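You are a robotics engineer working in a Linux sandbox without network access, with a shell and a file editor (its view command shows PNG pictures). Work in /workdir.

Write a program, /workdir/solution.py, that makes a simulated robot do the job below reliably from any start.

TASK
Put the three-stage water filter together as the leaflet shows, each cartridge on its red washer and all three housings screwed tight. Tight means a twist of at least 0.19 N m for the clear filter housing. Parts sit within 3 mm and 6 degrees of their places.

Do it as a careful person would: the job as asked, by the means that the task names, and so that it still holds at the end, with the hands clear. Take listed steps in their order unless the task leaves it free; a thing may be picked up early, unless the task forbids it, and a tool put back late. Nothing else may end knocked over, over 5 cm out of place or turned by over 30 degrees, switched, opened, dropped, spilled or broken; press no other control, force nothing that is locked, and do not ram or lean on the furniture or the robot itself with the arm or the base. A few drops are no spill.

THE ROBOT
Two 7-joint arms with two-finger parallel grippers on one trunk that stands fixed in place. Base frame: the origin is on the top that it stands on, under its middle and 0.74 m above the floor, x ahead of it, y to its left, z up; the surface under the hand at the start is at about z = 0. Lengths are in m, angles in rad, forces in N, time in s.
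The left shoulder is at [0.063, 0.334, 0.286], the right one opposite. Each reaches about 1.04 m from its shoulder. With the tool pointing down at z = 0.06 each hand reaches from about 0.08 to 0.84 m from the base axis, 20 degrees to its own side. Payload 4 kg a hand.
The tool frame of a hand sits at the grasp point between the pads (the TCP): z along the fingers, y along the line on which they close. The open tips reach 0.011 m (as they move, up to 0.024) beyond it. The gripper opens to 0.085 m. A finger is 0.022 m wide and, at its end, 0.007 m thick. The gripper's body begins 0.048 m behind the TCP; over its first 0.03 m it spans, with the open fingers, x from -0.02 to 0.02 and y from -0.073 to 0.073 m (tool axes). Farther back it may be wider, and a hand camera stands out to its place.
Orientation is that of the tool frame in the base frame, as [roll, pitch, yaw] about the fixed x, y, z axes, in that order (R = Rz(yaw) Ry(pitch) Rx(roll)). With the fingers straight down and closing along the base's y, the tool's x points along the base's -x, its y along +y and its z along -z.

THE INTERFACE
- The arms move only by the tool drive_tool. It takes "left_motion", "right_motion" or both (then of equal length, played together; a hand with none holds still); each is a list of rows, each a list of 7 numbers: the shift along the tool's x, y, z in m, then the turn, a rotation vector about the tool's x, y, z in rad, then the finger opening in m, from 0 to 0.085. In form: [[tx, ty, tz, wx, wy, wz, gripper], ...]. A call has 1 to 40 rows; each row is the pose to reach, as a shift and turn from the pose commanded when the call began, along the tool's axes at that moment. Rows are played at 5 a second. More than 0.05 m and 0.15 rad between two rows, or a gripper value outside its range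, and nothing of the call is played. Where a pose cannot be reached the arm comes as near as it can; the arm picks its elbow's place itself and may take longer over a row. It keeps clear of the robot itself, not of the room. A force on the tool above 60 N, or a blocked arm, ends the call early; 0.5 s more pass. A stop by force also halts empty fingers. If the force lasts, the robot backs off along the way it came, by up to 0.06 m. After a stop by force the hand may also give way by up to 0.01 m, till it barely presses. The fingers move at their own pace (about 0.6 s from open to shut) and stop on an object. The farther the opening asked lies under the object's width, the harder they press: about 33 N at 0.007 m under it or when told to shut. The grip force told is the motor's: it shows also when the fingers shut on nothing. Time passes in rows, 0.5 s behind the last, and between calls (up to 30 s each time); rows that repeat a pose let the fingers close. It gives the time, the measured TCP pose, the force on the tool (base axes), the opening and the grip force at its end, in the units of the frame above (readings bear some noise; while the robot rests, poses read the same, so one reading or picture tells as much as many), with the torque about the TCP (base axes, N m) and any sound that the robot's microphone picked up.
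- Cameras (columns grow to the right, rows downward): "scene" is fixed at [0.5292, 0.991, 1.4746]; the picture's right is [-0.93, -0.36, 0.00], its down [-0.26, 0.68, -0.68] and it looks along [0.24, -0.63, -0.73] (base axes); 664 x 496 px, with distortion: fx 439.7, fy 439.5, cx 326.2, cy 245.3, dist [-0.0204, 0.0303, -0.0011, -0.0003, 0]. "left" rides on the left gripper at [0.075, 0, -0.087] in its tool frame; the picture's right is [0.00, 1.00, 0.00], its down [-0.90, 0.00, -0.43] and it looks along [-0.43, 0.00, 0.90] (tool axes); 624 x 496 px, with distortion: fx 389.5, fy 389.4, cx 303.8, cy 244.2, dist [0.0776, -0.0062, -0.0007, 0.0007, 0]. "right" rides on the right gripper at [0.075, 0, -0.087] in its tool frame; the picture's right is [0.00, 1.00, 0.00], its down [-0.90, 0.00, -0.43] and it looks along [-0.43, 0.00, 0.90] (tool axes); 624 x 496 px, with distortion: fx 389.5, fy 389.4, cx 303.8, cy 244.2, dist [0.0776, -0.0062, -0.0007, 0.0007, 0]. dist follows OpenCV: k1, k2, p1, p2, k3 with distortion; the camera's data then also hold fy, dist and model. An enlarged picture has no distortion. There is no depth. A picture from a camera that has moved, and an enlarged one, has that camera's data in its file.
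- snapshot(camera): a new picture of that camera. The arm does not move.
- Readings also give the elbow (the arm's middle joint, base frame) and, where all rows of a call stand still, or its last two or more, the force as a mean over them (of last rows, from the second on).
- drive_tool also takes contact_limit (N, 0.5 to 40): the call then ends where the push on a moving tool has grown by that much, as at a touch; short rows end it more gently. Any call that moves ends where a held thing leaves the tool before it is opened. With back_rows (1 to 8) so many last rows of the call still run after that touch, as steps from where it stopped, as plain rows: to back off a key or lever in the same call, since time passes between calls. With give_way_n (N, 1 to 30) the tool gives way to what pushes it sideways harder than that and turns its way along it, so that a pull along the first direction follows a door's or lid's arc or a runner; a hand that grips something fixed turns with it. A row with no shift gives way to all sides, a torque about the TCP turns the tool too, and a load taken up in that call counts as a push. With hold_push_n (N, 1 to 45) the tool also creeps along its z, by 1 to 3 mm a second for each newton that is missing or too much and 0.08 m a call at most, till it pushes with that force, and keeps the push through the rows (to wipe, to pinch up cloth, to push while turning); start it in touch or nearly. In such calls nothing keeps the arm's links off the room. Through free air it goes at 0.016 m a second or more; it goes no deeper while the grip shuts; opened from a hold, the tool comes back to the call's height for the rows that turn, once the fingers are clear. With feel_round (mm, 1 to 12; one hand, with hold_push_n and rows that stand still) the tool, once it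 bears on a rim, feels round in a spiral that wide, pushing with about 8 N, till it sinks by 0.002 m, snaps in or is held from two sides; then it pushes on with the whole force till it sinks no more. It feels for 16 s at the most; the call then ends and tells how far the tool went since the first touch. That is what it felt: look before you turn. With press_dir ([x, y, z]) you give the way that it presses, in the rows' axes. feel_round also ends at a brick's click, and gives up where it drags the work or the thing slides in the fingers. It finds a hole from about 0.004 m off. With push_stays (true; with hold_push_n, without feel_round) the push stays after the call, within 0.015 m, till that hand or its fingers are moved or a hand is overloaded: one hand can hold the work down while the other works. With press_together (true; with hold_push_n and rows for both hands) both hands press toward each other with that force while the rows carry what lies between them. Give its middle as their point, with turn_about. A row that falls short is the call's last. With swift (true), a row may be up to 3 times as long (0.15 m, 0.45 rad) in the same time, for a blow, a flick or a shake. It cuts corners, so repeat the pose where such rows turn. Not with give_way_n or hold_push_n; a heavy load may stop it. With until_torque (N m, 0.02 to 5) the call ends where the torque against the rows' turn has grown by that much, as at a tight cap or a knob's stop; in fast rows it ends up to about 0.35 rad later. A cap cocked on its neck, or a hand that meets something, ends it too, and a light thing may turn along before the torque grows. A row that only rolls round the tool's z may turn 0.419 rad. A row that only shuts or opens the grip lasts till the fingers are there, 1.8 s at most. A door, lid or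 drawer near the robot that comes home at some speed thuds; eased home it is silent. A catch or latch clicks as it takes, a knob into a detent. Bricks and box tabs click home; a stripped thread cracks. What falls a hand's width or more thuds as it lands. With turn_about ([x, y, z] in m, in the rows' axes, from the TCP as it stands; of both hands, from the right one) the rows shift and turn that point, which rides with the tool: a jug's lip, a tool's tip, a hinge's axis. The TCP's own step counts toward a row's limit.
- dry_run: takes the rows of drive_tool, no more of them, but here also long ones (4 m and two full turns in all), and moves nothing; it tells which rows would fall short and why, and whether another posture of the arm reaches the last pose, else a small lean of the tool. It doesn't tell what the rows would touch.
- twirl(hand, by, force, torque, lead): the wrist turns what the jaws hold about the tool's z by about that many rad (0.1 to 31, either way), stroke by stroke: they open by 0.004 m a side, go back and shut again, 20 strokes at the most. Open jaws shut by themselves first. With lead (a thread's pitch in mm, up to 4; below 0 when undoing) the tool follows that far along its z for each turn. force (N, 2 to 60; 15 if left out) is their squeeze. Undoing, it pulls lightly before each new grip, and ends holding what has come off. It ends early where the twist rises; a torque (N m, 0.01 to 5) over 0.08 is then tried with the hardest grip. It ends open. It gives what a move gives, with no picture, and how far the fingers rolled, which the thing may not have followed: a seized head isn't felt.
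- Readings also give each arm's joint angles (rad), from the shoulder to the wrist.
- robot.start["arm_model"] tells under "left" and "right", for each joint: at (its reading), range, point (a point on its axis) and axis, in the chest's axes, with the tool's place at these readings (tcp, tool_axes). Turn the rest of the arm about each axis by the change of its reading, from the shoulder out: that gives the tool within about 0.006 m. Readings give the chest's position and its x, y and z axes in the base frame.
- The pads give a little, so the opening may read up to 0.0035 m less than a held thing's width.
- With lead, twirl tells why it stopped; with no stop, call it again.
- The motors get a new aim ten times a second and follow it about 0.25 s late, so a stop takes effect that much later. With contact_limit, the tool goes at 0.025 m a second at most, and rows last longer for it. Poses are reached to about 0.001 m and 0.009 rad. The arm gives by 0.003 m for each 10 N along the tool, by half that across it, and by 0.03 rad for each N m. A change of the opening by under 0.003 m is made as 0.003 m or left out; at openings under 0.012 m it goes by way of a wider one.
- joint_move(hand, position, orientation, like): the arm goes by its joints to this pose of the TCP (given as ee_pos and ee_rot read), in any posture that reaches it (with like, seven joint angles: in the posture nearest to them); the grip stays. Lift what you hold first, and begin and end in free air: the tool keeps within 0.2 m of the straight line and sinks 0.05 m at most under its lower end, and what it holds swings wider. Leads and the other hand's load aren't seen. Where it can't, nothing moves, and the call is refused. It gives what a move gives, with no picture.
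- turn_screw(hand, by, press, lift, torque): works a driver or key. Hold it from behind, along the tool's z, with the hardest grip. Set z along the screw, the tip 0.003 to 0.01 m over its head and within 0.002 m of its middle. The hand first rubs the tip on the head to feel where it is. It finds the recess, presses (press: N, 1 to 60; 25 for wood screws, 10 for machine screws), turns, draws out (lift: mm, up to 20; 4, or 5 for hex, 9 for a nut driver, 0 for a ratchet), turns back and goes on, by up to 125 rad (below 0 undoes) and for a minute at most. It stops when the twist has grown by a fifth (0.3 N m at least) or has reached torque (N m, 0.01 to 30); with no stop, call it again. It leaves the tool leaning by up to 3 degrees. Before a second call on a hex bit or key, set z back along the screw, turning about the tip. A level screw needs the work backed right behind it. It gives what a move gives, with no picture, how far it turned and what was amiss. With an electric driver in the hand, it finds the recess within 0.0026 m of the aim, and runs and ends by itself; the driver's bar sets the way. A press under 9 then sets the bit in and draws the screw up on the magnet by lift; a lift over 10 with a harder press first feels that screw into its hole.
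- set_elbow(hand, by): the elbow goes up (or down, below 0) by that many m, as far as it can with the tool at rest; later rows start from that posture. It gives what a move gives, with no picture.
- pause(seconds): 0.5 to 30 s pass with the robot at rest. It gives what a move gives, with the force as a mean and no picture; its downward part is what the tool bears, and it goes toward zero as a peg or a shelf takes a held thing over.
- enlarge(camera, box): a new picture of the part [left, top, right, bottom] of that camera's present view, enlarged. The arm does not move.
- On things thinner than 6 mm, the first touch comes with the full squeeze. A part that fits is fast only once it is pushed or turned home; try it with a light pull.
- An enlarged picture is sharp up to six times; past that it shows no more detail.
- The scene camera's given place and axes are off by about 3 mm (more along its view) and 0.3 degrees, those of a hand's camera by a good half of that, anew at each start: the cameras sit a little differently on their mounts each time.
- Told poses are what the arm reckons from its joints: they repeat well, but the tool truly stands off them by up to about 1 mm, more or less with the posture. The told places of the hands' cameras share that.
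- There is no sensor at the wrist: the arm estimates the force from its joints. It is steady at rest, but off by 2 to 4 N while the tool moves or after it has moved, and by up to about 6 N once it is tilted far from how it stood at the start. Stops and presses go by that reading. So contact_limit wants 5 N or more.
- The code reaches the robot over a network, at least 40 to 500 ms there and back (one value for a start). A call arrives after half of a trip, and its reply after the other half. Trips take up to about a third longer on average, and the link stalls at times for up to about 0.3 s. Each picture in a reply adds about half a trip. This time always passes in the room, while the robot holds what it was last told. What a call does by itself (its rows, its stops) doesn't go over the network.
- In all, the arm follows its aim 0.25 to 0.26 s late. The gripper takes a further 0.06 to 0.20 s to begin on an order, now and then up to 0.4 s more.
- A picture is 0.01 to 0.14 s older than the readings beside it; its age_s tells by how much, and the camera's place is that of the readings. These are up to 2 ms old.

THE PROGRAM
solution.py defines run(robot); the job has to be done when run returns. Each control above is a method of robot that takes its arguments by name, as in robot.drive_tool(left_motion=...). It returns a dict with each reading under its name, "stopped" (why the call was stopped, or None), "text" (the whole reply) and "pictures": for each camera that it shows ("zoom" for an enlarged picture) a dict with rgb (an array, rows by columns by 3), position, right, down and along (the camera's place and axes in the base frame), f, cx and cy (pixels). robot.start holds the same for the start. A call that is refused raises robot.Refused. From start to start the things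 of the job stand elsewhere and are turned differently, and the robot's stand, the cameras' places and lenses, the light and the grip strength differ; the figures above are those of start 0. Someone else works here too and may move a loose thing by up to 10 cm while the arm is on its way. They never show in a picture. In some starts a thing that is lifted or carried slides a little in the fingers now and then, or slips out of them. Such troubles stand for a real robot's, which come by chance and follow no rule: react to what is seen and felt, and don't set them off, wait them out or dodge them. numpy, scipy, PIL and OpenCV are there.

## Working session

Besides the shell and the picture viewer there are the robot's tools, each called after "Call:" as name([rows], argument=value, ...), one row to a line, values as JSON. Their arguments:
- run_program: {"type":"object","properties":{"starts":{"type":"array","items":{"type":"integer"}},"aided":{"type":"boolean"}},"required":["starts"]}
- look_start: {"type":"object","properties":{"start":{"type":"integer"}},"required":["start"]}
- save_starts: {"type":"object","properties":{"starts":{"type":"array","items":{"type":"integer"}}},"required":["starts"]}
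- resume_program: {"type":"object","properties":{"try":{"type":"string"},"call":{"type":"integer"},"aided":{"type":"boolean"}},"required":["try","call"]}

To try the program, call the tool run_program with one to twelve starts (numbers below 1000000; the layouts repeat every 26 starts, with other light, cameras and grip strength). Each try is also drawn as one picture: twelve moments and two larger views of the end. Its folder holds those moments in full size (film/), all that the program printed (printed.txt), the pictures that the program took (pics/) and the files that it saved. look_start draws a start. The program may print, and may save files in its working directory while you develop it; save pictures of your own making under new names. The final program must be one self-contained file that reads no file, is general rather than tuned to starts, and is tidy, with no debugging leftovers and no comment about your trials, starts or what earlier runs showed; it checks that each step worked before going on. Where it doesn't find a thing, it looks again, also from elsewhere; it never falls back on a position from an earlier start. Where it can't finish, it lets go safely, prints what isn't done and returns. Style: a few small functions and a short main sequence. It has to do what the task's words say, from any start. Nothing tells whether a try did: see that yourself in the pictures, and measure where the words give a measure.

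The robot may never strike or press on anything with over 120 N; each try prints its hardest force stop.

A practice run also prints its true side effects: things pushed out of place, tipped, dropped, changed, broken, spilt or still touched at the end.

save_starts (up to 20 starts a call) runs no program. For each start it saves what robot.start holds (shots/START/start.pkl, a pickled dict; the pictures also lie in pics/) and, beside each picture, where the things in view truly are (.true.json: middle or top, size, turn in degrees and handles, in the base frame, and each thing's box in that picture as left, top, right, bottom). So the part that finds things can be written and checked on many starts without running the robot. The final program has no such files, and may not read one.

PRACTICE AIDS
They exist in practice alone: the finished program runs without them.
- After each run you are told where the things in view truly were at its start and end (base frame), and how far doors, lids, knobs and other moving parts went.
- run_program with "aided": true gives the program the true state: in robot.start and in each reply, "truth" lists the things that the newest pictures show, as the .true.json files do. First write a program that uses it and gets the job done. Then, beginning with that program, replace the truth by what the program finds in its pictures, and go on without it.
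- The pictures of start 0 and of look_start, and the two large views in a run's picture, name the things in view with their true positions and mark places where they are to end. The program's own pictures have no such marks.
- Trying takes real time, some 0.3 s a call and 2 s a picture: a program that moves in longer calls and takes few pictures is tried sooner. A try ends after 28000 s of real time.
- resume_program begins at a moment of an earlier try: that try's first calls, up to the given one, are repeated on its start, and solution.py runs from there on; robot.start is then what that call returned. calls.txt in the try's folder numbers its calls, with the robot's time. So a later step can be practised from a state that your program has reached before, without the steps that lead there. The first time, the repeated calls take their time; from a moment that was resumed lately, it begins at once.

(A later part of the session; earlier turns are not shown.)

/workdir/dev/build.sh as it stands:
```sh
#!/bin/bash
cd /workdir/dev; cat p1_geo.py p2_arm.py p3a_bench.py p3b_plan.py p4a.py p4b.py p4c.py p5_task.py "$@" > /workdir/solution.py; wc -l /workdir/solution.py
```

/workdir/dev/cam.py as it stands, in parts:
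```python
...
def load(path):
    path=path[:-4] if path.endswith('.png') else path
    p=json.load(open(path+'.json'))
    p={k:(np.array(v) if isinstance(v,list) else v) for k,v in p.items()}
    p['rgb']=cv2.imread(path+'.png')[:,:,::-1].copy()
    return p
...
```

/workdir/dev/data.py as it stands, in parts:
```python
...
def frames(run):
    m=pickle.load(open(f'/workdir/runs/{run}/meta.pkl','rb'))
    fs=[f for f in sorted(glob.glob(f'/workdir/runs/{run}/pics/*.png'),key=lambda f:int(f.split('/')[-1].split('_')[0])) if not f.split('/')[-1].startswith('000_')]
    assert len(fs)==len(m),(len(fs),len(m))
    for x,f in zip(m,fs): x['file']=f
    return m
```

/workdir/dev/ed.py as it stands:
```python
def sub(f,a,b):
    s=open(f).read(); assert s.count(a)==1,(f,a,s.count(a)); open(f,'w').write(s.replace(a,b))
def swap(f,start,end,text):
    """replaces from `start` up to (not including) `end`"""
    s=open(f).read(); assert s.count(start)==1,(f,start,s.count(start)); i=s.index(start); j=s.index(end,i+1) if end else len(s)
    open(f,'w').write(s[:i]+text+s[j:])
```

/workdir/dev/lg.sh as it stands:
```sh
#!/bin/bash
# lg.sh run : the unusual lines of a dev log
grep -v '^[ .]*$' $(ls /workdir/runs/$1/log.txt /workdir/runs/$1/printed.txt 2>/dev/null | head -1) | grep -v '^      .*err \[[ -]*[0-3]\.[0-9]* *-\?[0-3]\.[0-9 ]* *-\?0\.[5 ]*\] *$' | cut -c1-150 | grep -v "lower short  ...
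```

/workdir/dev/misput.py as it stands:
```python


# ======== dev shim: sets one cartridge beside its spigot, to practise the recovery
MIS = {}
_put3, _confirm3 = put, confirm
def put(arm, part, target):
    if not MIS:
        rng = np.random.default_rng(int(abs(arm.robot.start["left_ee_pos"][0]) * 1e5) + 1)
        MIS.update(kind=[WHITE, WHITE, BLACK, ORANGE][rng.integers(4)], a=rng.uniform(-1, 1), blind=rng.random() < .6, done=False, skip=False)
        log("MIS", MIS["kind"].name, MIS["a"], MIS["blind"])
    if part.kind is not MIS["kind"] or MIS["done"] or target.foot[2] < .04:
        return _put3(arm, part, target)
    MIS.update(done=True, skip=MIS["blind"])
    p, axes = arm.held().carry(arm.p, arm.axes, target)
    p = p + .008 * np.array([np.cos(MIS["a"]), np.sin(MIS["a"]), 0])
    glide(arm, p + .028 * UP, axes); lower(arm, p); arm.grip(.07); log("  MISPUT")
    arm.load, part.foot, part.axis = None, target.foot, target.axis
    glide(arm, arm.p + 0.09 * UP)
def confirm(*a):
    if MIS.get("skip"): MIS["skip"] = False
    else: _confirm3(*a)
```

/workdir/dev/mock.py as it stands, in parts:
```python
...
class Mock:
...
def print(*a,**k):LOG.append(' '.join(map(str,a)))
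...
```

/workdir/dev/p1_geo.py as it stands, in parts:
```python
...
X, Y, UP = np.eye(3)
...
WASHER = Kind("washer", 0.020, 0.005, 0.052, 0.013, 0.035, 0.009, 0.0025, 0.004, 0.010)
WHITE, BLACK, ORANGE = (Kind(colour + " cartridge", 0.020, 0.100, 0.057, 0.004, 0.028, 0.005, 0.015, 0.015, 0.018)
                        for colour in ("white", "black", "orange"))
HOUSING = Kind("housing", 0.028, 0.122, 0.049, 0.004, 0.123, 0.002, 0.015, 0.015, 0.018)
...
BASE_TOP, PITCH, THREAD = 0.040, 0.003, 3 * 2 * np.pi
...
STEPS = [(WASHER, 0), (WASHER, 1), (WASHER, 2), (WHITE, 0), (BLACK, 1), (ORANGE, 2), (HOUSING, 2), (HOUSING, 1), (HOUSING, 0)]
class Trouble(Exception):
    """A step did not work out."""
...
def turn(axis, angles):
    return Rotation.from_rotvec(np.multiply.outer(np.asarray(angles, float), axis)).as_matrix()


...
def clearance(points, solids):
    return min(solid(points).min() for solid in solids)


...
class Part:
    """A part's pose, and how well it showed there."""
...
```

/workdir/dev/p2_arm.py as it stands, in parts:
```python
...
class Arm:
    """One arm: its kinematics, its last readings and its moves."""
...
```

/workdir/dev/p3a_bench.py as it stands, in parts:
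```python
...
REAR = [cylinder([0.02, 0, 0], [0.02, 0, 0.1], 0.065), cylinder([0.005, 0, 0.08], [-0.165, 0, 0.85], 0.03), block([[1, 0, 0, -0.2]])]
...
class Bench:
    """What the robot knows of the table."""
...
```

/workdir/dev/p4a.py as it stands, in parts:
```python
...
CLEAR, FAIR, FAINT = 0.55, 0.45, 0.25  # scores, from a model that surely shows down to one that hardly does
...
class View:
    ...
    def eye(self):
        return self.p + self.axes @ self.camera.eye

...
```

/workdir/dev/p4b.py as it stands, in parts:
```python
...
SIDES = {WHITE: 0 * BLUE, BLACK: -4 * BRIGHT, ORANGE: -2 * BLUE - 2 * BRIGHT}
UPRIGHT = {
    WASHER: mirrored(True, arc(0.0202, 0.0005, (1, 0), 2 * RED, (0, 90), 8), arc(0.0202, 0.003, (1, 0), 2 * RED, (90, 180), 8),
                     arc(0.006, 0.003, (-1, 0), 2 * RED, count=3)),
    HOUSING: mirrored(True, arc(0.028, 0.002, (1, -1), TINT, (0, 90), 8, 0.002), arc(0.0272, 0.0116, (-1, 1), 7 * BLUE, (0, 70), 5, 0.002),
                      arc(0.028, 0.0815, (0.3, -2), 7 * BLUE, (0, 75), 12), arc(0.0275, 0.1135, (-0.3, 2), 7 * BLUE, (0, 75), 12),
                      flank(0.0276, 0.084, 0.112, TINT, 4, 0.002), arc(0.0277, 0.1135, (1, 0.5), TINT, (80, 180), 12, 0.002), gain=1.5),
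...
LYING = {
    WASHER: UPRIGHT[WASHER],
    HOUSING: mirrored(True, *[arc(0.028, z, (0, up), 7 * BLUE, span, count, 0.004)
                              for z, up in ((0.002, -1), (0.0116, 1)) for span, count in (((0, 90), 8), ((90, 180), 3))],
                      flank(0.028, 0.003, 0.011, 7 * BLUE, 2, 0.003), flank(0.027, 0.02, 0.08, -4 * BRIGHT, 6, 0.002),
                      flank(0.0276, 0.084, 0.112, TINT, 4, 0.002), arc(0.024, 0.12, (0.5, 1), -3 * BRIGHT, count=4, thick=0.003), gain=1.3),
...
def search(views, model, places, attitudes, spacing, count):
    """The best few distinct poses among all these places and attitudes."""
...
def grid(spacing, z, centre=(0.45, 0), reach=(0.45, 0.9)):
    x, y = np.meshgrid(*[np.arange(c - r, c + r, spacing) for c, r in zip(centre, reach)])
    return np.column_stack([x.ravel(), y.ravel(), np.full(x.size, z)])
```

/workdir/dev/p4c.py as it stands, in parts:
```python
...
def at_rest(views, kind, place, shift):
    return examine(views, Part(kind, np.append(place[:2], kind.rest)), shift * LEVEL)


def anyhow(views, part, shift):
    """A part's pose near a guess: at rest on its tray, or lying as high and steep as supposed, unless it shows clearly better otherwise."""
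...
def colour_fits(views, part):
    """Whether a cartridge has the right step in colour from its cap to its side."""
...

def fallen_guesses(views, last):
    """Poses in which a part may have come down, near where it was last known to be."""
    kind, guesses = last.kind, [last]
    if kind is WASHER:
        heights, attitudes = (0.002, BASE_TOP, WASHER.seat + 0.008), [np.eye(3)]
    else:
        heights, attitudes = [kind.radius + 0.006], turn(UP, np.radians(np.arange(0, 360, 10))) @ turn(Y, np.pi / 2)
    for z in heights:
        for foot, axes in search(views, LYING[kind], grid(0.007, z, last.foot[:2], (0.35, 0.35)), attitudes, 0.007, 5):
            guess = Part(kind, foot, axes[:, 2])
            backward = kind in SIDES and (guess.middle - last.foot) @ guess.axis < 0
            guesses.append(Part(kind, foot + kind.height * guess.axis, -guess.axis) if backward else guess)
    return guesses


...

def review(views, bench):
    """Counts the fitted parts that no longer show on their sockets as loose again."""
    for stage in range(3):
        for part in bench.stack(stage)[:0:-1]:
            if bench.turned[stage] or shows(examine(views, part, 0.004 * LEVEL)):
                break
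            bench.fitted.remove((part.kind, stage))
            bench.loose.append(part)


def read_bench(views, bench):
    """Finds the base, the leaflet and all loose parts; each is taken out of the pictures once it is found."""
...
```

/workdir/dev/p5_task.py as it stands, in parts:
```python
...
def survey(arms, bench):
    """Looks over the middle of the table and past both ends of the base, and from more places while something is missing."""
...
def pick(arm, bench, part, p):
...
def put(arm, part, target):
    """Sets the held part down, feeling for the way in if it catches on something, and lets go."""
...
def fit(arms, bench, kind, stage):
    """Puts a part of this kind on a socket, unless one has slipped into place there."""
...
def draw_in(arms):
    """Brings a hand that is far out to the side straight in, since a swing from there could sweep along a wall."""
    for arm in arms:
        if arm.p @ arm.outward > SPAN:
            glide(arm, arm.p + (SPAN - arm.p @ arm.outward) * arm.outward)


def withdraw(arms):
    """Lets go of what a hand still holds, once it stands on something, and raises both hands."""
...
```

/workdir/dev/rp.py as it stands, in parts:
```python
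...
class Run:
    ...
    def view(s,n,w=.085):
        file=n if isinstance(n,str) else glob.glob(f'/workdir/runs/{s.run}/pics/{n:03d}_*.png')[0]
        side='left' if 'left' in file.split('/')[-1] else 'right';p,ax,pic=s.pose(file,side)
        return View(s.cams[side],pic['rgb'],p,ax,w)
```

```bash
cd /workdir/dev; python3 - <<'EOF'
from ed import *
swap('p4c.py','def fallen_guesses(','def review(','''def falls(kind):
    """The ways in which a part may come down, level or propped on something, as its foot's height and its attitudes."""
    if kind is WASHER:
        return [(z, [np.eye(3)]) for z in (0.002, BASE_TOP, WASHER.seat + 0.008)]
    headings = turn(UP, np.radians(np.arange(0, 360, 10)))
    return [(kind.radius + 0.006 + max(-slope, 0) * kind.height, headings @ turn(Y, np.pi / 2 - slope)) for slope in (0, 0.4, -0.4)]


def fallen_guesses(views, last, z, attitudes):
    """Poses in which a part may lie, near where it was last known to be; a cartridge is taken to have toppled away from there."""
    kind, guesses = last.kind, [last]
    for foot, axes in search(views, LYING[kind], grid(0.007, z, last.foot[:2], (0.35, 0.35)), attitudes, 0.007, 5):
        guess = Part(kind, foot, axes[:, 2])
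        backward = kind in SIDES and (guess.middle - last.foot) @ guess.axis < 0
        guesses.append(Part(kind, foot + kind.height * guess.axis, -guess.axis) if backward else guess)
    return guesses


def find_part(views, kind, known):
    """The part of this kind that shows best: standing on its tray or else fallen near one of the known ones."""
    places = search(views, UPRIGHT[kind], grid(0.005, kind.rest), [np.eye(3)], 0.005, 5)
    seen = [at_rest(views, kind, place, 0.005) for place, _ in places]
    for fall in falls(kind):
        if all(part.score < CLEAR or not colour_fits(views, part) for part in seen):
            seen += [anyhow(views, guess, 0.01) for last in known for guess in fallen_guesses(views, last, *fall)]
    seen = [part for part in seen if part.score > (FAINT if part.at_rest and kind not in SIDES else FAIR)
            and colour_fits(views, part) and clearance(part.middle, REAR) > 0]
    if not seen:
        raise Trouble(f"a {kind.name} is not in sight")
    return max(seen, key=lambda part: part.score)


''')
EOF
cat > c2.py <<'EOF'
from rp import *
R=Run('037_start125');F=data.frames('037_start125');views=[R.view(f['file']) for f in F[29:45]]
ST=pickle.load(open('/workdir/runs/037_start125/states.pkl','rb'));s=pickle.loads(ST[1][2]);K={k.name:k for k in(WASHER,WHITE,BLACK,ORANGE,HOUSING)}
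mk=lambda L:[Part(K[n],f,a) for n,f,a in L]
b=Bench(s['base'],s['leaflet'],mk(s['loose']),mk(s['homes']),fitted=STEPS[:3])
t=time.time();read_bench(views,b);print(time.time()-t,len(b.fitted),[(p.kind.name,p.middle,p.axis,round(p.score,2)) for p in b.loose if p.lying])
pickle.dump((b.base,b.leaflet,[(p.kind.name,p.foot,p.axis) for p in b.loose],s['homes']),open('/tmp/c2.pkl','wb'))
EOF
python3 c2.py
cat > c3.py <<'EOF'
from mock import *
import mock
from builtins import print
G=mock.__dict__;PL=[];_pf=G['plan_fit']
def pf(arms,b,seat):
    p=_pf(arms,b,seat);PL.append((('fit' if p.target is seat else 'lay' if p.target.lying else 'up')+p.arm.side[0],round(np.degrees(np.arccos(min(1,-p.put.axes[2,2])))),round(float(p.pick.cost),1),round(float(p.put.cost),1)));return p
G['plan_fit']=pf
base,leaf,loose,homes=pickle.load(open('/tmp/c2.pkl','rb'));K={k.name:k for k in(WASHER,WHITE,BLACK,ORANGE,HOUSING)}
mk=lambda L:[Part(K[n],f,a) for n,f,a in L]
m=Mock(21);arms=[Arm(m,'left'),Arm(m,'right')];arms[0].other,arms[1].other=arms[::-1];b=Bench(base,leaf,mk(loose),mk(homes),fitted=STEPS[:3]);m.bench=b
draw_in(arms);withdraw(arms);survey(arms,b);t=time.time()
try:fit(arms,b,WHITE,0);print('OK')
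except Trouble as e:print(e)
print(PL,time.time()-t,m.warn)
EOF
timeout 400 python3 c3.py
```

```text
55.699060916900635 3 [('white cartridge', array([0.32, 0.22, 0.04]), array([ 0.85, -0.18, -0.49]), np.float64(0.63))]
OK
[('layr', 30, 0.5, 3.1), ('upr', 45, 2.8, 1.5), ('fitr', 10, 0.6, 0.6)] 39.37094259262085 []
```

```bash
cd /workdir/dev; ./build.sh; cp ../solution.py old/solution_v33.py; mkdir -p old/v33; cp p*.py old/v33/; ./build.sh log.py misput.py
```

```text
1159 /workdir/solution.py
1286 /workdir/solution.py
```

Call:
run_program(starts=[125], aided=true)

```text
start 125: the program ran to its end; ended at 928 s after 509 calls; force stops 0; side effects: none; picture: runs/038_start125/film.png
truly, at the start (base frame, m): water filter base middle [0.23, 0.217, 0.106], turned -102.0 degrees; red sealing washer middle [0.161, 0.591, 0.016], turned -91.0 degrees; red sealing washer middle [0.16, 0.521, 0.016], turned -91.0 degrees; red sealing washer middle [0.159, 0.451, 0.016], turned -91.0 degrees; white sediment cartridge middle [0.253, 0.519, 0.054], turned -91.0 degrees; black carbon cartridge middle [0.252, 0.449, 0.054], turned -91.0 degrees; orange resin cartridge middle [0.254, 0.589, 0.054], turned -91.0 degrees; clear filter housing middle [0.135, -0.033, 0.065], turned -90.0 degrees; clear filter housing middle [0.225, -0.095, 0.065], turned -90.0 degrees; clear filter housing middle [0.135, -0.157, 0.065], turned -90.0 degrees; rack crank middle [0.3, 0.79, 0.492], turned to 0.0 degrees (shut 0.0, open 1080.0); water filter leaflet middle [0.471, 0.274, 0.133], turned -102.0 degrees; housing tray middle [0.18, -0.095, 0.007], turned -90.0 degrees; cartridge tray middle [0.208, 0.52, 0.01], turned -91.0 degrees
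truly, at the end (base frame, m): water filter base middle [0.23, 0.217, 0.106], turned -102.0 degrees; red sealing washer middle [0.218, 0.158, 0.055], turned 154.0 degrees; red sealing washer middle [0.235, 0.241, 0.055], turned 132.0 degrees; red sealing washer middle [0.253, 0.324, 0.055], turned 165.0 degrees; white sediment cartridge middle [0.253, 0.325, 0.107], turned 169.0 degrees; black carbon cartridge middle [0.235, 0.241, 0.107], turned -151.0 degrees; orange resin cartridge middle [0.216, 0.158, 0.107], turned 146.0 degrees; clear filter housing middle [0.217, 0.158, 0.101], turned -163.0 degrees; clear filter housing middle [0.235, 0.241, 0.101], turned 60.0 degrees; clear filter housing middle [0.253, 0.324, 0.101], turned 122.0 degrees; water filter leaflet middle [0.471, 0.274, 0.133], turned -102.0 degrees; cartridge tray middle [0.208, 0.52, 0.01], turned -91.0 degrees
truly, parts that move: rack crank turns from 0 (shut) to 1080 (open) degrees: 0 at the start, 0 to 0 on the way, 0 at the end
Trying again: the white cartridge is not in its place.
The filter is assembled.
```

```bash
cd /workdir/dev; ./build.sh; ./lg.sh 038_start125 | head -50
```

```text
1159 /workdir/solution.py
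133 MIS white cartridge -0.46 False
138   lower short 10.7 [2.8 0.1 1.2]
168   lower short 11.3 [2.8 2.  1.4]
206   lower short 11.3 [2.4 2.1 3.4]
233   lower short 13.8 [0.2 2.1 4.3]
234   MISPUT
235 TROUBLE in ('check', 'white cartridge', 0) the white cartridge is not in its place
      white cartridge [289.1 266.   66.2] 0.65 err [ 1.3 -0.1 -1. ] tilt 121 vs 119.0
321 == white cartridge left lying to [ 329.9 -125.6   20. ] tilt 0 cost 3.5 1.2
360   see white cartridge 0.49 False [ 0.1  0.5 -1. ] tilt 121 vs 119.0
362   see white cartridge 0.48 False [-0.4  0.9 -1. ] tilt 121 vs 119.0
379    peek white cartridge 0.41 moved [0.  0.8 1.4] err [ 0.   0.2 -1.2] tilt 89 vs 88.8
387 == white cartridge right lying to [329.9 -75.6   0. ] tilt 45 cost 2.5 1.5
411   see white cartridge 0.70 False [-0.3 -0.2  1. ] tilt 90 vs 90.0
412   see white cartridge 0.69 False [-0.6 -0.2  1. ] tilt 90 vs 90.0
```

```bash
cd /workdir; cmp solution.py dev/old/solution_v33.py && echo "clean v33"; grep -c "dev shim\|open(\|pickle\|truth" solution.py; python3 -m pyflakes solution.py 2>&1 | head
```

```text
clean v33
0
python3.13: No module named pyflakes
```

Call:
run_program(starts=[156,157,158,159,160,161,162,163,164,165,166,167], aided=false)

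```text
start 156: the program ran to its end; ended at 692 s after 390 calls; force stops 0; side effects: none; picture: runs/039_start156/film.png
truly, at the start (base frame, m): water filter base middle [0.348, -0.102, 0.106], turned 143.0 degrees; red sealing washer middle [0.671, -0.3, 0.016], turned 136.0 degrees; red sealing washer middle [0.62, -0.251, 0.016], turned 136.0 degrees; red sealing washer middle [0.569, -0.203, 0.016], turned 136.0 degrees; white sediment cartridge middle [0.556, -0.319, 0.054], turned 136.0 degrees; black carbon cartridge middle [0.505, -0.27, 0.054], turned 136.0 degrees; orange resin cartridge middle [0.606, -0.367, 0.054], turned 136.0 degrees; clear filter housing middle [0.202, 0.131, 0.065], turned 133.0 degrees; clear filter housing middle [0.094, 0.115, 0.065], turned 133.0 degrees; clear filter housing middle [0.118, 0.221, 0.065], turned 133.0 degrees; water filter leaflet middle [0.301, -0.33, 0.133], turned 133.0 degrees
truly, at the end (base frame, m): water filter base middle [0.349, -0.102, 0.106], turned 143.0 degrees; red sealing washer middle [0.302, -0.066, 0.055], turned -179.0 degrees; red sealing washer middle [0.368, -0.118, 0.055], turned 108.0 degrees; red sealing washer middle [0.436, -0.168, 0.055], turned 107.0 degrees; white sediment cartridge middle [0.436, -0.17, 0.107], turned 76.0 degrees; black carbon cartridge middle [0.368, -0.118, 0.107], turned 163.0 degrees; orange resin cartridge middle [0.301, -0.066, 0.107], turned -129.0 degrees; clear filter housing middle [0.301, -0.066, 0.101], turned 103.0 degrees; clear filter housing middle [0.368, -0.117, 0.101], turned 73.0 degrees; clear filter housing middle [0.436, -0.169, 0.101], turned 137.0 degrees; water filter leaflet middle [0.301, -0.33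, 0.133], turned 133.0 degrees; cartridge tray middle [0.587, -0.286, 0.01], turned 136.0 degrees
truly, parts that move: rack crank turns from 0 (shut) to 1080 (open) degrees: 0 at the start, 0 to 0 on the way, 0 at the end
The filter is assembled.

start 157: the program ran to its end; ended at 665 s after 399 calls; force stops 0; side effects: none; picture: runs/039_start157/film.png
truly, at the start (base frame, m): water filter base middle [0.23, -0.198, 0.106], turned -93.0 degrees; red sealing washer middle [0.132, 0.115, 0.016], turned -90.0 degrees; red sealing washer middle [0.132, 0.045, 0.016], turned -90.0 degrees; white sediment cartridge middle [0.225, 0.115, 0.054], turned -90.0 degrees; black carbon cartridge middle [0.225, 0.045, 0.054], turned -90.0 degrees; orange resin cartridge middle [0.225, 0.185, 0.054], turned -90.0 degrees; clear filter housing middle [0.172, -0.463, 0.065], turned -82.0 degrees; clear filter housing middle [0.27, -0.512, 0.065], turned -82.0 degrees; clear filter housing middle [0.19, -0.586, 0.065], turned -82.0 degrees; water filter leaflet middle [0.491, -0.27, 0.133], turned -94.0 degrees; housing tray middle [0.226, -0.518, 0.007], turned -82.0 degrees
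truly, at the end (base frame, m): water filter base middle [0.23, -0.198, 0.106], turned -93.0 degrees; red sealing washer middle [0.227, -0.257, 0.055], turned -30.0 degrees; red sealing washer middle [0.231, -0.172, 0.055], turned -45.0 degrees; red sealing washer middle [0.236, -0.088, 0.055], turned -75.0 degrees; white sediment cartridge middle [0.235, -0.087, 0.107], turned -104.0 degrees; black carbon cartridge middle [0.232, -0.172, 0.107], turned -75.0 degrees; orange resin cartridge middle [0.227, -0.258, 0.107], turned 30.0 degrees; clear filter housing middle [0.227, -0.258, 0.101], turned 24.0 degrees; clear filter housing middle [0.231, -0.173, 0.101], turned -6.0 degrees; clear filter housing middle [0.235, -0.088, 0.101], turned 39.0 degrees; rack crank middle [0.3, 0.39, 0.492], turned to 0.0 degrees (shut 0.0, open 1080.0); cartridge tray middle [0.18, 0.115, 0.01], turned -90.0 degrees; water filter leaflet middle [0.491, -0.27, 0.133], turned -94.0 degrees
truly, parts that move: rack crank turns from 0 (shut) to 1080 (open) degrees: 0 at the start, 0 to 0 on the way, 0 at the end
The filter is assembled.

start 158: the program ran to its end; ended at 800 s after 414 calls; force stops 0; side effects: none; picture: runs/039_start158/film.png
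truly, at the start (base frame, m): water filter base middle [0.241, -0.188, 0.106], turned 71.0 degrees; red sealing washer middle [0.167, 0.187, 0.016], turned -93.0 degrees; white sediment cartridge middle [0.257, 0.113, 0.054], turned -93.0 degrees; black carbon cartridge middle [0.254, 0.043, 0.054], turned -93.0 degrees; orange resin cartridge middle [0.26, 0.183, 0.054], turned -93.0 degrees; clear filter housing middle [0.201, -0.453, 0.065], turned -100.0 degrees; clear filter housing middle [0.279, -0.53, 0.065], turned -100.0 degrees; clear filter housing middle [0.179, -0.575, 0.065], turned -100.0 degrees; water filter leaflet middle [0.483, -0.156, 0.133], turned -96.0 degrees; housing tray middle [0.234, -0.522, 0.007], turned -100.0 degrees; rack crank middle [0.3, 0.39, 0.492], turned to 0.0 degrees (shut 0.0, open 1080.0)
truly, at the end (base frame, m): water filter base middle [0.241, -0.188, 0.106], turned 71.0 degrees; red sealing washer middle [0.233, -0.212, 0.055], turned 177.0 degrees; red sealing washer middle [0.206, -0.292, 0.055], turned 118.0 degrees; white sediment cartridge middle [0.206, -0.292, 0.107], turned 29.0 degrees; black carbon cartridge middle [0.233, -0.212, 0.107], turned 148.0 degrees; orange resin cartridge middle [0.26, -0.132, 0.107], turned -48.0 degrees; clear filter housing middle [0.26, -0.131, 0.101], turned 21.0 degrees; clear filter housing middle [0.233, -0.212, 0.101], turned -40.0 degrees; clear filter housing middle [0.205, -0.292, 0.101], turned -10.0 degrees; water filter leaflet middle [0.483, -0.156, 0.133], turned -96.0 degrees; housing tray middle [0.234, -0.522, 0.007], turned -100.0 degrees
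truly, parts that move: rack crank turns from 0 (shut) to 1080 (open) degrees: 0 at the start, 0 to 0 on the way, 0 at the end
The filter is assembled.

start 159: the program ran to its end; ended at 716 s after 404 calls; force stops 0; side effects: none; picture: runs/039_start159/film.png
truly, at the start (base frame, m): water filter base middle [0.213, -0.192, 0.106], turned -91.0 degrees; red sealing washer middle [0.175, 0.176, 0.016], turned -90.0 degrees; red sealing washer middle [0.175, 0.106, 0.016], turned -90.0 degrees; red sealing washer middle [0.175, 0.036, 0.016], turned -90.0 degrees; white sediment cartridge middle [0.268, 0.106, 0.054], turned -90.0 degrees; black carbon cartridge middle [0.268, 0.036, 0.054], turned -90.0 degrees; orange resin cartridge middle [0.268, 0.176, 0.054], turned -90.0 degrees; clear filter housing middle [0.163, -0.45, 0.065], turned -87.0 degrees; clear filter housing middle [0.256, -0.507, 0.065], turned -87.0 degrees; clear filter housing middle [0.169, -0.574, 0.065], turned -87.0 degrees; water filter leaflet middle [0.472, -0.23, 0.133], turned -96.0 degrees; rack crank middle [0.3, 0.39, 0.492], turned to 0.0 degrees (shut 0.0, open 1080.0); cartridge tray middle [0.223, 0.106, 0.01], turned -90.0 degrees; housing tray middle [0.211, -0.509, 0.007], turned -87.0 degrees
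truly, at the end (base frame, m): water filter base middle [0.212, -0.192, 0.106], turned -90.0 degrees; red sealing washer middle [0.212, -0.251, 0.055], turned 75.0 degrees; red sealing washer middle [0.212, -0.166, 0.055], turned 179.0 degrees; red sealing washer middle [0.213, -0.082, 0.055], turned -179.0 degrees; white sediment cartridge middle [0.212, -0.082, 0.107], turned -89.0 degrees; black carbon cartridge middle [0.212, -0.166, 0.107], turned -64.0 degrees; orange resin cartridge middle [0.213, -0.251, 0.107], turned 31.0 degrees; clear filter housing middle [0.212, -0.252, 0.101], turned 34.0 degrees; clear filter housing middle [0.212, -0.167, 0.101], turned 8.0 degrees; clear filter housing middle [0.213, -0.082, 0.101], turned 34.0 degrees; rack crank middle [0.3, 0.39, 0.492], turned to 0.0 degrees (shut 0.0, open 1080.0); cartridge tray middle [0.223, 0.106, 0.01], turned -90.0 degrees; water filter leaflet middle [0.472, -0.23, 0.133], turned -96.0 degrees
truly, parts that move: rack crank turns from 0 (shut) to 1080 (open) degrees: 0 at the start, 0 to 0 on the way, 0 at the end
The filter is assembled.

start 160: the program ran to its end; ended at 686 s after 403 calls; force stops 0; side effects: none; picture: runs/039_start160/film.png
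truly, at the start (base frame, m): water filter base middle [0.209, -0.193, 0.106], turned -85.0 degrees; red sealing washer middle [0.133, 0.188, 0.016], turned -89.0 degrees; red sealing washer middle [0.134, 0.118, 0.016], turned -89.0 degrees; red sealing washer middle [0.136, 0.048, 0.016], turned -89.0 degrees; white sediment cartridge middle [0.227, 0.12, 0.054], turned -89.0 degrees; black carbon cartridge middle [0.229, 0.05, 0.054], turned -89.0 degrees; orange resin cartridge middle [0.226, 0.19, 0.054], turned -89.0 degrees; clear filter housing middle [0.196, -0.422, 0.065], turned -92.0 degrees; clear filter housing middle [0.283, -0.487, 0.065], turned -92.0 degrees; water filter leaflet middle [0.509, -0.15, 0.133], turned -89.0 degrees; housing tray middle [0.238, -0.486, 0.007], turned -92.0 degrees
truly, at the end (base frame, m): water filter base middle [0.209, -0.192, 0.106], turned -85.0 degrees; red sealing washer middle [0.215, -0.251, 0.055], turned 90.0 degrees; red sealing washer middle [0.207, -0.167, 0.055], turned 165.0 degrees; red sealing washer middle [0.2, -0.083, 0.055], turned 166.0 degrees; white sediment cartridge middle [0.199, -0.083, 0.107], turned -88.0 degrees; black carbon cartridge middle [0.208, -0.167, 0.107], turned 1.0 degrees; orange resin cartridge middle [0.215, -0.251, 0.107], turned 32.0 degrees; clear filter housing middle [0.215, -0.252, 0.101], turned -2.0 degrees; clear filter housing middle [0.207, -0.167, 0.101], turned -3.0 degrees; clear filter housing middle [0.2, -0.082, 0.101], turned 43.0 degrees; cartridge tray middle [0.182, 0.119, 0.01], turned -89.0 degrees; water filter leaflet middle [0.509, -0.15, 0.133], turned -89.0 degrees; housing tray middle [0.238, -0.486, 0.007], turned -92.0 degrees
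The filter is assembled.

start 161: the program ran to its end; ended at 802 s after 428 calls; force stops 0; side effects: none; picture: runs/039_start161/film.png
truly, at the start (base frame, m): water filter base middle [0.231, 0.22, 0.106], turned 76.0 degrees; red sealing washer middle [0.154, 0.589, 0.016], turned -90.0 degrees; red sealing washer middle [0.154, 0.519, 0.016], turned -90.0 degrees; red sealing washer middle [0.154, 0.449, 0.016], turned -90.0 degrees; white sediment cartridge middle [0.247, 0.519, 0.054], turned -90.0 degrees; black carbon cartridge middle [0.247, 0.449, 0.054], turned -90.0 degrees; orange resin cartridge middle [0.247, 0.589, 0.054], turned -90.0 degrees; clear filter housing middle [0.135, -0.033, 0.065], turned -90.0 degrees; clear filter housing middle [0.225, -0.095, 0.065], turned -90.0 degrees; clear filter housing middle [0.135, -0.157, 0.065], turned -90.0 degrees; water filter leaflet middle [0.506, 0.249, 0.133], turned -98.0 degrees; cartridge tray middle [0.202, 0.519, 0.01], turned -90.0 degrees; housing tray middle [0.18, -0.095, 0.007], turned -90.0 degrees
truly, at the end (base frame, m): water filter base middle [0.231, 0.22, 0.106], turned 76.0 degrees; red sealing washer middle [0.246, 0.277, 0.055], turned 69.0 degrees; red sealing washer middle [0.224, 0.196, 0.055], turned 133.0 degrees; white sediment cartridge middle [0.204, 0.112, 0.107], turned 180.0 degrees; black carbon cartridge middle [0.224, 0.196, 0.107], turned -180.0 degrees; orange resin cartridge middle [0.246, 0.277, 0.107], turned -135.0 degrees; clear filter housing middle [0.246, 0.278, 0.101], turned 8.0 degrees; clear filter housing middle [0.225, 0.196, 0.101], turned 65.0 degrees; clear filter housing middle [0.203, 0.113, 0.101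], turned -14.0 degrees; housing tray middle [0.18, -0.095, 0.007], turned -90.0 degrees; rack crank middle [0.3, 0.79, 0.492], turned to 0.0 degrees (shut 0.0, open 1080.0); water filter leaflet middle [0.506, 0.249, 0.133], turned -98.0 degrees; cartridge tray middle [0.202, 0.519, 0.01], turned -90.0 degrees
truly, parts that move: rack crank turns from 0 (shut) to 1080 (open) degrees: 0 at the start, 0 to 0 on the way, 0 at the end
The filter is assembled.

start 162: the program ran to its end; ended at 772 s after 449 calls; force stops 0; side effects: none; picture: runs/039_start162/film.png
truly, at the start (base frame, m): water filter base middle [0.199, -0.177, 0.106], turned -86.0 degrees; red sealing washer middle [0.132, 0.115, 0.016], turned -90.0 degrees; red sealing washer middle [0.132, 0.045, 0.016], turned -90.0 degrees; white sediment cartridge middle [0.225, 0.115, 0.054], turned -90.0 degrees; black carbon cartridge middle [0.225, 0.045, 0.054], turned -90.0 degrees; orange resin cartridge middle [0.225, 0.185, 0.054], turned -90.0 degrees; clear filter housing middle [0.199, -0.465, 0.065], turned -89.0 degrees; clear filter housing middle [0.289, -0.526, 0.065], turned -89.0 degrees; clear filter housing middle [0.2, -0.589, 0.065], turned -89.0 degrees; water filter leaflet middle [0.485, -0.138, 0.133], turned -100.0 degrees; housing tray middle [0.244, -0.526, 0.007], turned -89.0 degrees; rack crank middle [0.3, 0.39, 0.492], turned to 0.0 degrees (shut 0.0, open 1080.0)
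truly, at the end (base frame, m): water filter base middle [0.199, -0.176, 0.106], turned -86.0 degrees; red sealing washer middle [0.203, -0.236, 0.055], turned 89.0 degrees; red sealing washer middle [0.198, -0.151, 0.055], turned 164.0 degrees; red sealing washer middle [0.191, -0.066, 0.055], turned -165.0 degrees; white sediment cartridge middle [0.19, -0.067, 0.107], turned -90.0 degrees; black carbon cartridge middle [0.198, -0.151, 0.107], turned 15.0 degrees; orange resin cartridge middle [0.203, -0.236, 0.107], turned 30.0 degrees; clear filter housing middle [0.203, -0.236, 0.101], turned 34.0 degrees; clear filter housing middle [0.197, -0.151, 0.101], turned 1.0 degrees; clear filter housing middle [0.191, -0.067, 0.101], turned 30.0 degrees; rack crank middle [0.3, 0.39, 0.492], turned to 0.0 degrees (shut 0.0, open 1080.0); cartridge tray middle [0.18, 0.115, 0.01], turned -90.0 degrees; water filter leaflet middle [0.485, -0.138, 0.133], turned -100.0 degrees
truly, parts that move: rack crank turns from 0 (shut) to 1080 (open) degrees: 0 at the start, 0 to 0 on the way, 0 at the end
Trying again: the right hand was stopped (stopped in row 4 (right hand): the held thing left the tool; the commanded pose is now the measured one).
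The filter is assembled.

start 163: the program ran to its end; ended at 844 s after 455 calls; force stops 0; side effects: none; picture: runs/039_start163/film.png
truly, at the start (base frame, m): water filter base middle [0.202, 0.197, 0.106], turned -87.0 degrees; red sealing washer middle [0.191, 0.573, 0.016], turned -96.0 degrees; red sealing washer middle [0.184, 0.504, 0.016], turned -96.0 degrees; red sealing washer middle [0.177, 0.434, 0.016], turned -96.0 degrees; white sediment cartridge middle [0.276, 0.494, 0.054], turned -96.0 degrees; black carbon cartridge middle [0.269, 0.425, 0.054], turned -96.0 degrees; orange resin cartridge middle [0.283, 0.564, 0.054], turned -96.0 degrees; clear filter housing middle [0.17, -0.053, 0.065], turned -97.0 degrees; clear filter housing middle [0.252, -0.125, 0.065], turned -97.0 degrees; clear filter housing middle [0.155, -0.176, 0.065], turned -97.0 degrees; rack crank middle [0.3, 0.79, 0.492], turned to 0.0 degrees (shut 0.0, open 1080.0); water filter leaflet middle [0.524, 0.213, 0.133], turned -94.0 degrees; housing tray middle [0.207, -0.12, 0.007], turned -97.0 degrees; cartridge tray middle [0.231, 0.499, 0.01], turned -96.0 degrees
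truly, at the end (base frame, m): water filter base middle [0.202, 0.197, 0.106], turned -87.0 degrees; red sealing washer middle [0.206, 0.137, 0.055], turned 128.0 degrees; red sealing washer middle [0.201, 0.222, 0.055], turned 145.0 degrees; red sealing washer middle [0.195, 0.307, 0.055], turned 159.0 degrees; white sediment cartridge middle [0.196, 0.306, 0.107], turned -155.0 degrees; black carbon cartridge middle [0.201, 0.221, 0.107], turned -156.0 degrees; orange resin cartridge middle [0.205, 0.138, 0.107], turned 129.0 degrees; clear filter housing middle [0.205, 0.137, 0.101], turned 38.0 degrees; clear filter housing middle [0.2, 0.222, 0.101], turned 128.0 degrees; clear filter housing middle [0.196, 0.307, 0.101], turned 143.0 degrees; rack crank middle [0.3, 0.79, 0.492], turned to 0.0 degrees (shut 0.0, open 1080.0); cartridge tray middle [0.231, 0.499, 0.01], turned -96.0 degrees; water filter leaflet middle [0.524, 0.213, 0.133], turned -94.0 degrees
truly, parts that move: rack crank turns from 0 (shut) to 1080 (open) degrees: 0 at the start, 0 to 0 on the way, 0 at the end
Trying again: the right arm does not get on (refused: it found no way there; nothing moved).
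The filter is assembled.

start 164: the program ran to its end; ended at 884 s after 443 calls; force stops 0; side effects: none; picture: runs/039_start164/film.png
truly, at the start (base frame, m): water filter base middle [0.224, -0.199, 0.106], turned -97.0 degrees; red sealing washer middle [0.132, 0.045, 0.016], turned -90.0 degrees; white sediment cartridge middle [0.225, 0.115, 0.054], turned -90.0 degrees; black carbon cartridge middle [0.225, 0.045, 0.054], turned -90.0 degrees; orange resin cartridge middle [0.225, 0.185, 0.054], turned -90.0 degrees; clear filter housing middle [0.191, -0.453, 0.065], turned -102.0 degrees; clear filter housing middle [0.266, -0.532, 0.065], turned -102.0 degrees; clear filter housing middle [0.165, -0.574, 0.065], turned -102.0 degrees; water filter leaflet middle [0.491, -0.18, 0.133], turned -97.0 degrees; housing tray middle [0.222, -0.523, 0.007], turned -102.0 degrees; rack crank middle [0.3, 0.39, 0.492], turned to 0.0 degrees (shut 0.0, open 1080.0)
truly, at the end (base frame, m): water filter base middle [0.224, -0.198, 0.106], turned -98.0 degrees; red sealing washer middle [0.217, -0.258, 0.055], turned 74.0 degrees; red sealing washer middle [0.227, -0.173, 0.055], turned 165.0 degrees; red sealing washer middle [0.239, -0.089, 0.055], turned -173.0 degrees; white sediment cartridge middle [0.239, -0.089, 0.107], turned -105.0 degrees; black carbon cartridge middle [0.227, -0.174, 0.107], turned -71.0 degrees; orange resin cartridge middle [0.216, -0.258, 0.107], turned 38.0 degrees; clear filter housing middle [0.217, -0.258, 0.101], turned 4.0 degrees; clear filter housing middle [0.228, -0.173, 0.101], turned -43.0 degrees; clear filter housing middle [0.239, -0.089, 0.101], turned 13.0 degrees; rack crank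 middle [0.3, 0.39, 0.492], turned to 0.0 degrees (shut 0.0, open 1080.0); water filter leaflet middle [0.491, -0.18, 0.133], turned -97.0 degrees; cartridge tray middle [0.18, 0.115, 0.01], turned -90.0 degrees
truly, parts that move: rack crank turns from 0 (shut) to 1080 (open) degrees: 0 at the start, 0 to 0 on the way, 0 at the end
Trying again: the right hand was stopped (stopped in row 4 (right hand): the held thing left the tool; the commanded pose is now the measured one).
The filter is assembled.

start 165: the program ran to its end; ended at 781 s after 401 calls; force stops 0; side effects: none; picture: runs/039_start165/film.png
truly, at the start (base frame, m): water filter base middle [0.241, -0.195, 0.106], turned -105.0 degrees; red sealing washer middle [0.175, 0.187, 0.016], turned -90.0 degrees; red sealing washer middle [0.176, 0.117, 0.016], turned -90.0 degrees; white sediment cartridge middle [0.269, 0.118, 0.054], turned -90.0 degrees; black carbon cartridge middle [0.269, 0.048, 0.054], turned -90.0 degrees; orange resin cartridge middle [0.268, 0.188, 0.054], turned -90.0 degrees; clear filter housing middle [0.156, -0.447, 0.065], turned -93.0 degrees; clear filter housing middle [0.243, -0.513, 0.065], turned -93.0 degrees; clear filter housing middle [0.15, -0.571, 0.065], turned -93.0 degrees; water filter leaflet middle [0.512, -0.307, 0.133], turned -94.0 degrees; rack crank middle [0.3, 0.39, 0.492], turned to 0.0 degrees (shut 0.0, open 1080.0); housing tray middle [0.198, -0.511, 0.007], turned -93.0 degrees; cartridge tray middle [0.224, 0.118, 0.01], turned -90.0 degrees
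truly, at the end (base frame, m): water filter base middle [0.241, -0.194, 0.106], turned -105.0 degrees; red sealing washer middle [0.226, -0.252, 0.055], turned 119.0 degrees; red sealing washer middle [0.248, -0.17, 0.055], turned 136.0 degrees; red sealing washer middle [0.27, -0.088, 0.055], turned -104.0 degrees; white sediment cartridge middle [0.27, -0.088, 0.107], turned -165.0 degrees; black carbon cartridge middle [0.247, -0.171, 0.107], turned -134.0 degrees; orange resin cartridge middle [0.226, -0.253, 0.107], turned 31.0 degrees; clear filter housing middle [0.225, -0.252, 0.101], turned 13.0 degrees; clear filter housing middle [0.247, -0.17, 0.101], turned -18.0 degrees; clear filter housing middle [0.269, -0.088, 0.101], turned 28.0 degrees; cartridge tray middle [0.224, 0.118, 0.01], turned -90.0 degrees; water filter leaflet middle [0.512, -0.307, 0.133], turned -94.0 degrees
truly, parts that move: rack crank turns from 0 (shut) to 1080 (open) degrees: 0 at the start, 0 to 0 on the way, 0 at the end
The filter is assembled.

start 166: the program ran to its end; ended at 746 s after 413 calls; force stops 0; side effects: none; picture: runs/039_start166/film.png
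truly, at the start (base frame, m): water filter base middle [0.19, -0.19, 0.106], turned -90.0 degrees; red sealing washer middle [0.154, 0.172, 0.016], turned -91.0 degrees; red sealing washer middle [0.153, 0.102, 0.016], turned -91.0 degrees; red sealing washer middle [0.151, 0.032, 0.016], turned -91.0 degrees; white sediment cartridge middle [0.245, 0.1, 0.054], turned -91.0 degrees; black carbon cartridge middle [0.244, 0.03, 0.054], turned -91.0 degrees; orange resin cartridge middle [0.247, 0.17, 0.054], turned -91.0 degrees; clear filter housing middle [0.203, -0.452, 0.065], turned -109.0 degrees; clear filter housing middle [0.268, -0.54, 0.065], turned -109.0 degrees; clear filter housing middle [0.163, -0.57, 0.065], turned -109.0 degrees; water filter leaflet middle [0.518, -0.193, 0.133], turned -82.0 degrees; housing tray middle [0.226, -0.525, 0.007], turned -109.0 degrees
truly, at the end (base frame, m): water filter base middle [0.191, -0.19, 0.106], turned -90.0 degrees; red sealing washer middle [0.19, -0.249, 0.055], turned 88.0 degrees; red sealing washer middle [0.191, -0.166, 0.055], turned -167.0 degrees; red sealing washer middle [0.19, -0.08, 0.055], turned -169.0 degrees; white sediment cartridge middle [0.19, -0.08, 0.107], turned -91.0 degrees; black carbon cartridge middle [0.191, -0.166, 0.107], turned -166.0 degrees; orange resin cartridge middle [0.19, -0.25, 0.107], turned 43.0 degrees; clear filter housing middle [0.19, -0.25, 0.101], turned -49.0 degrees; clear filter housing middle [0.191, -0.165, 0.101], turned -18.0 degrees; clear filter housing middle [0.191, -0.08, 0.101], turned 11.0 degrees; cartridge tray middle [0.2, 0.101, 0.01], turned -91.0 degrees; water filter leaflet middle [0.518, -0.193, 0.133], turned -82.0 degrees
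The filter is assembled.

start 167: the program ran to its end; ended at 698 s after 400 calls; force stops 0; side effects: none; picture: runs/039_start167/film.png
truly, at the start (base frame, m): water filter base middle [0.208, -0.195, 0.106], turned -83.0 degrees; red sealing washer middle [0.174, 0.174, 0.016], turned -91.0 degrees; red sealing washer middle [0.172, 0.034, 0.016], turned -91.0 degrees; white sediment cartridge middle [0.266, 0.103, 0.054], turned -91.0 degrees; black carbon cartridge middle [0.265, 0.033, 0.054], turned -91.0 degrees; orange resin cartridge middle [0.267, 0.173, 0.054], turned -91.0 degrees; clear filter housing middle [0.135, -0.433, 0.065], turned -90.0 degrees; clear filter housing middle [0.225, -0.495, 0.065], turned -90.0 degrees; clear filter housing middle [0.135, -0.557, 0.065], turned -90.0 degrees; water filter leaflet middle [0.459, -0.259, 0.133], turned -106.0 degrees; housing tray middle [0.18, -0.495, 0.007], turned -90.0 degrees
truly, at the end (base frame, m): water filter base middle [0.209, -0.194, 0.106], turned -84.0 degrees; red sealing washer middle [0.215, -0.253, 0.055], turned 147.0 degrees; red sealing washer middle [0.207, -0.169, 0.055], turned 133.0 degrees; white sediment cartridge middle [0.198, -0.085, 0.107], turned -85.0 degrees; black carbon cartridge middle [0.207, -0.168, 0.107], turned -151.0 degrees; orange resin cartridge middle [0.215, -0.253, 0.107], turned -121.0 degrees; clear filter housing middle [0.216, -0.253, 0.101], turned 31.0 degrees; clear filter housing middle [0.207, -0.169, 0.101], turned -1.0 degrees; clear filter housing middle [0.197, -0.084, 0.101], turned 44.0 degrees; cartridge tray middle [0.221, 0.103, 0.01], turned -91.0 degrees; water filter leaflet middle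 [0.459, -0.259, 0.133], turned -106.0 degrees; housing tray middle [0.18, -0.495, 0.007], turned -90.0 degrees
truly, parts that move: rack crank turns from 0 (shut) to 1080 (open) degrees: 0 at the start, 0 to 0 on the way, 0 at the end
The filter is assembled.
```

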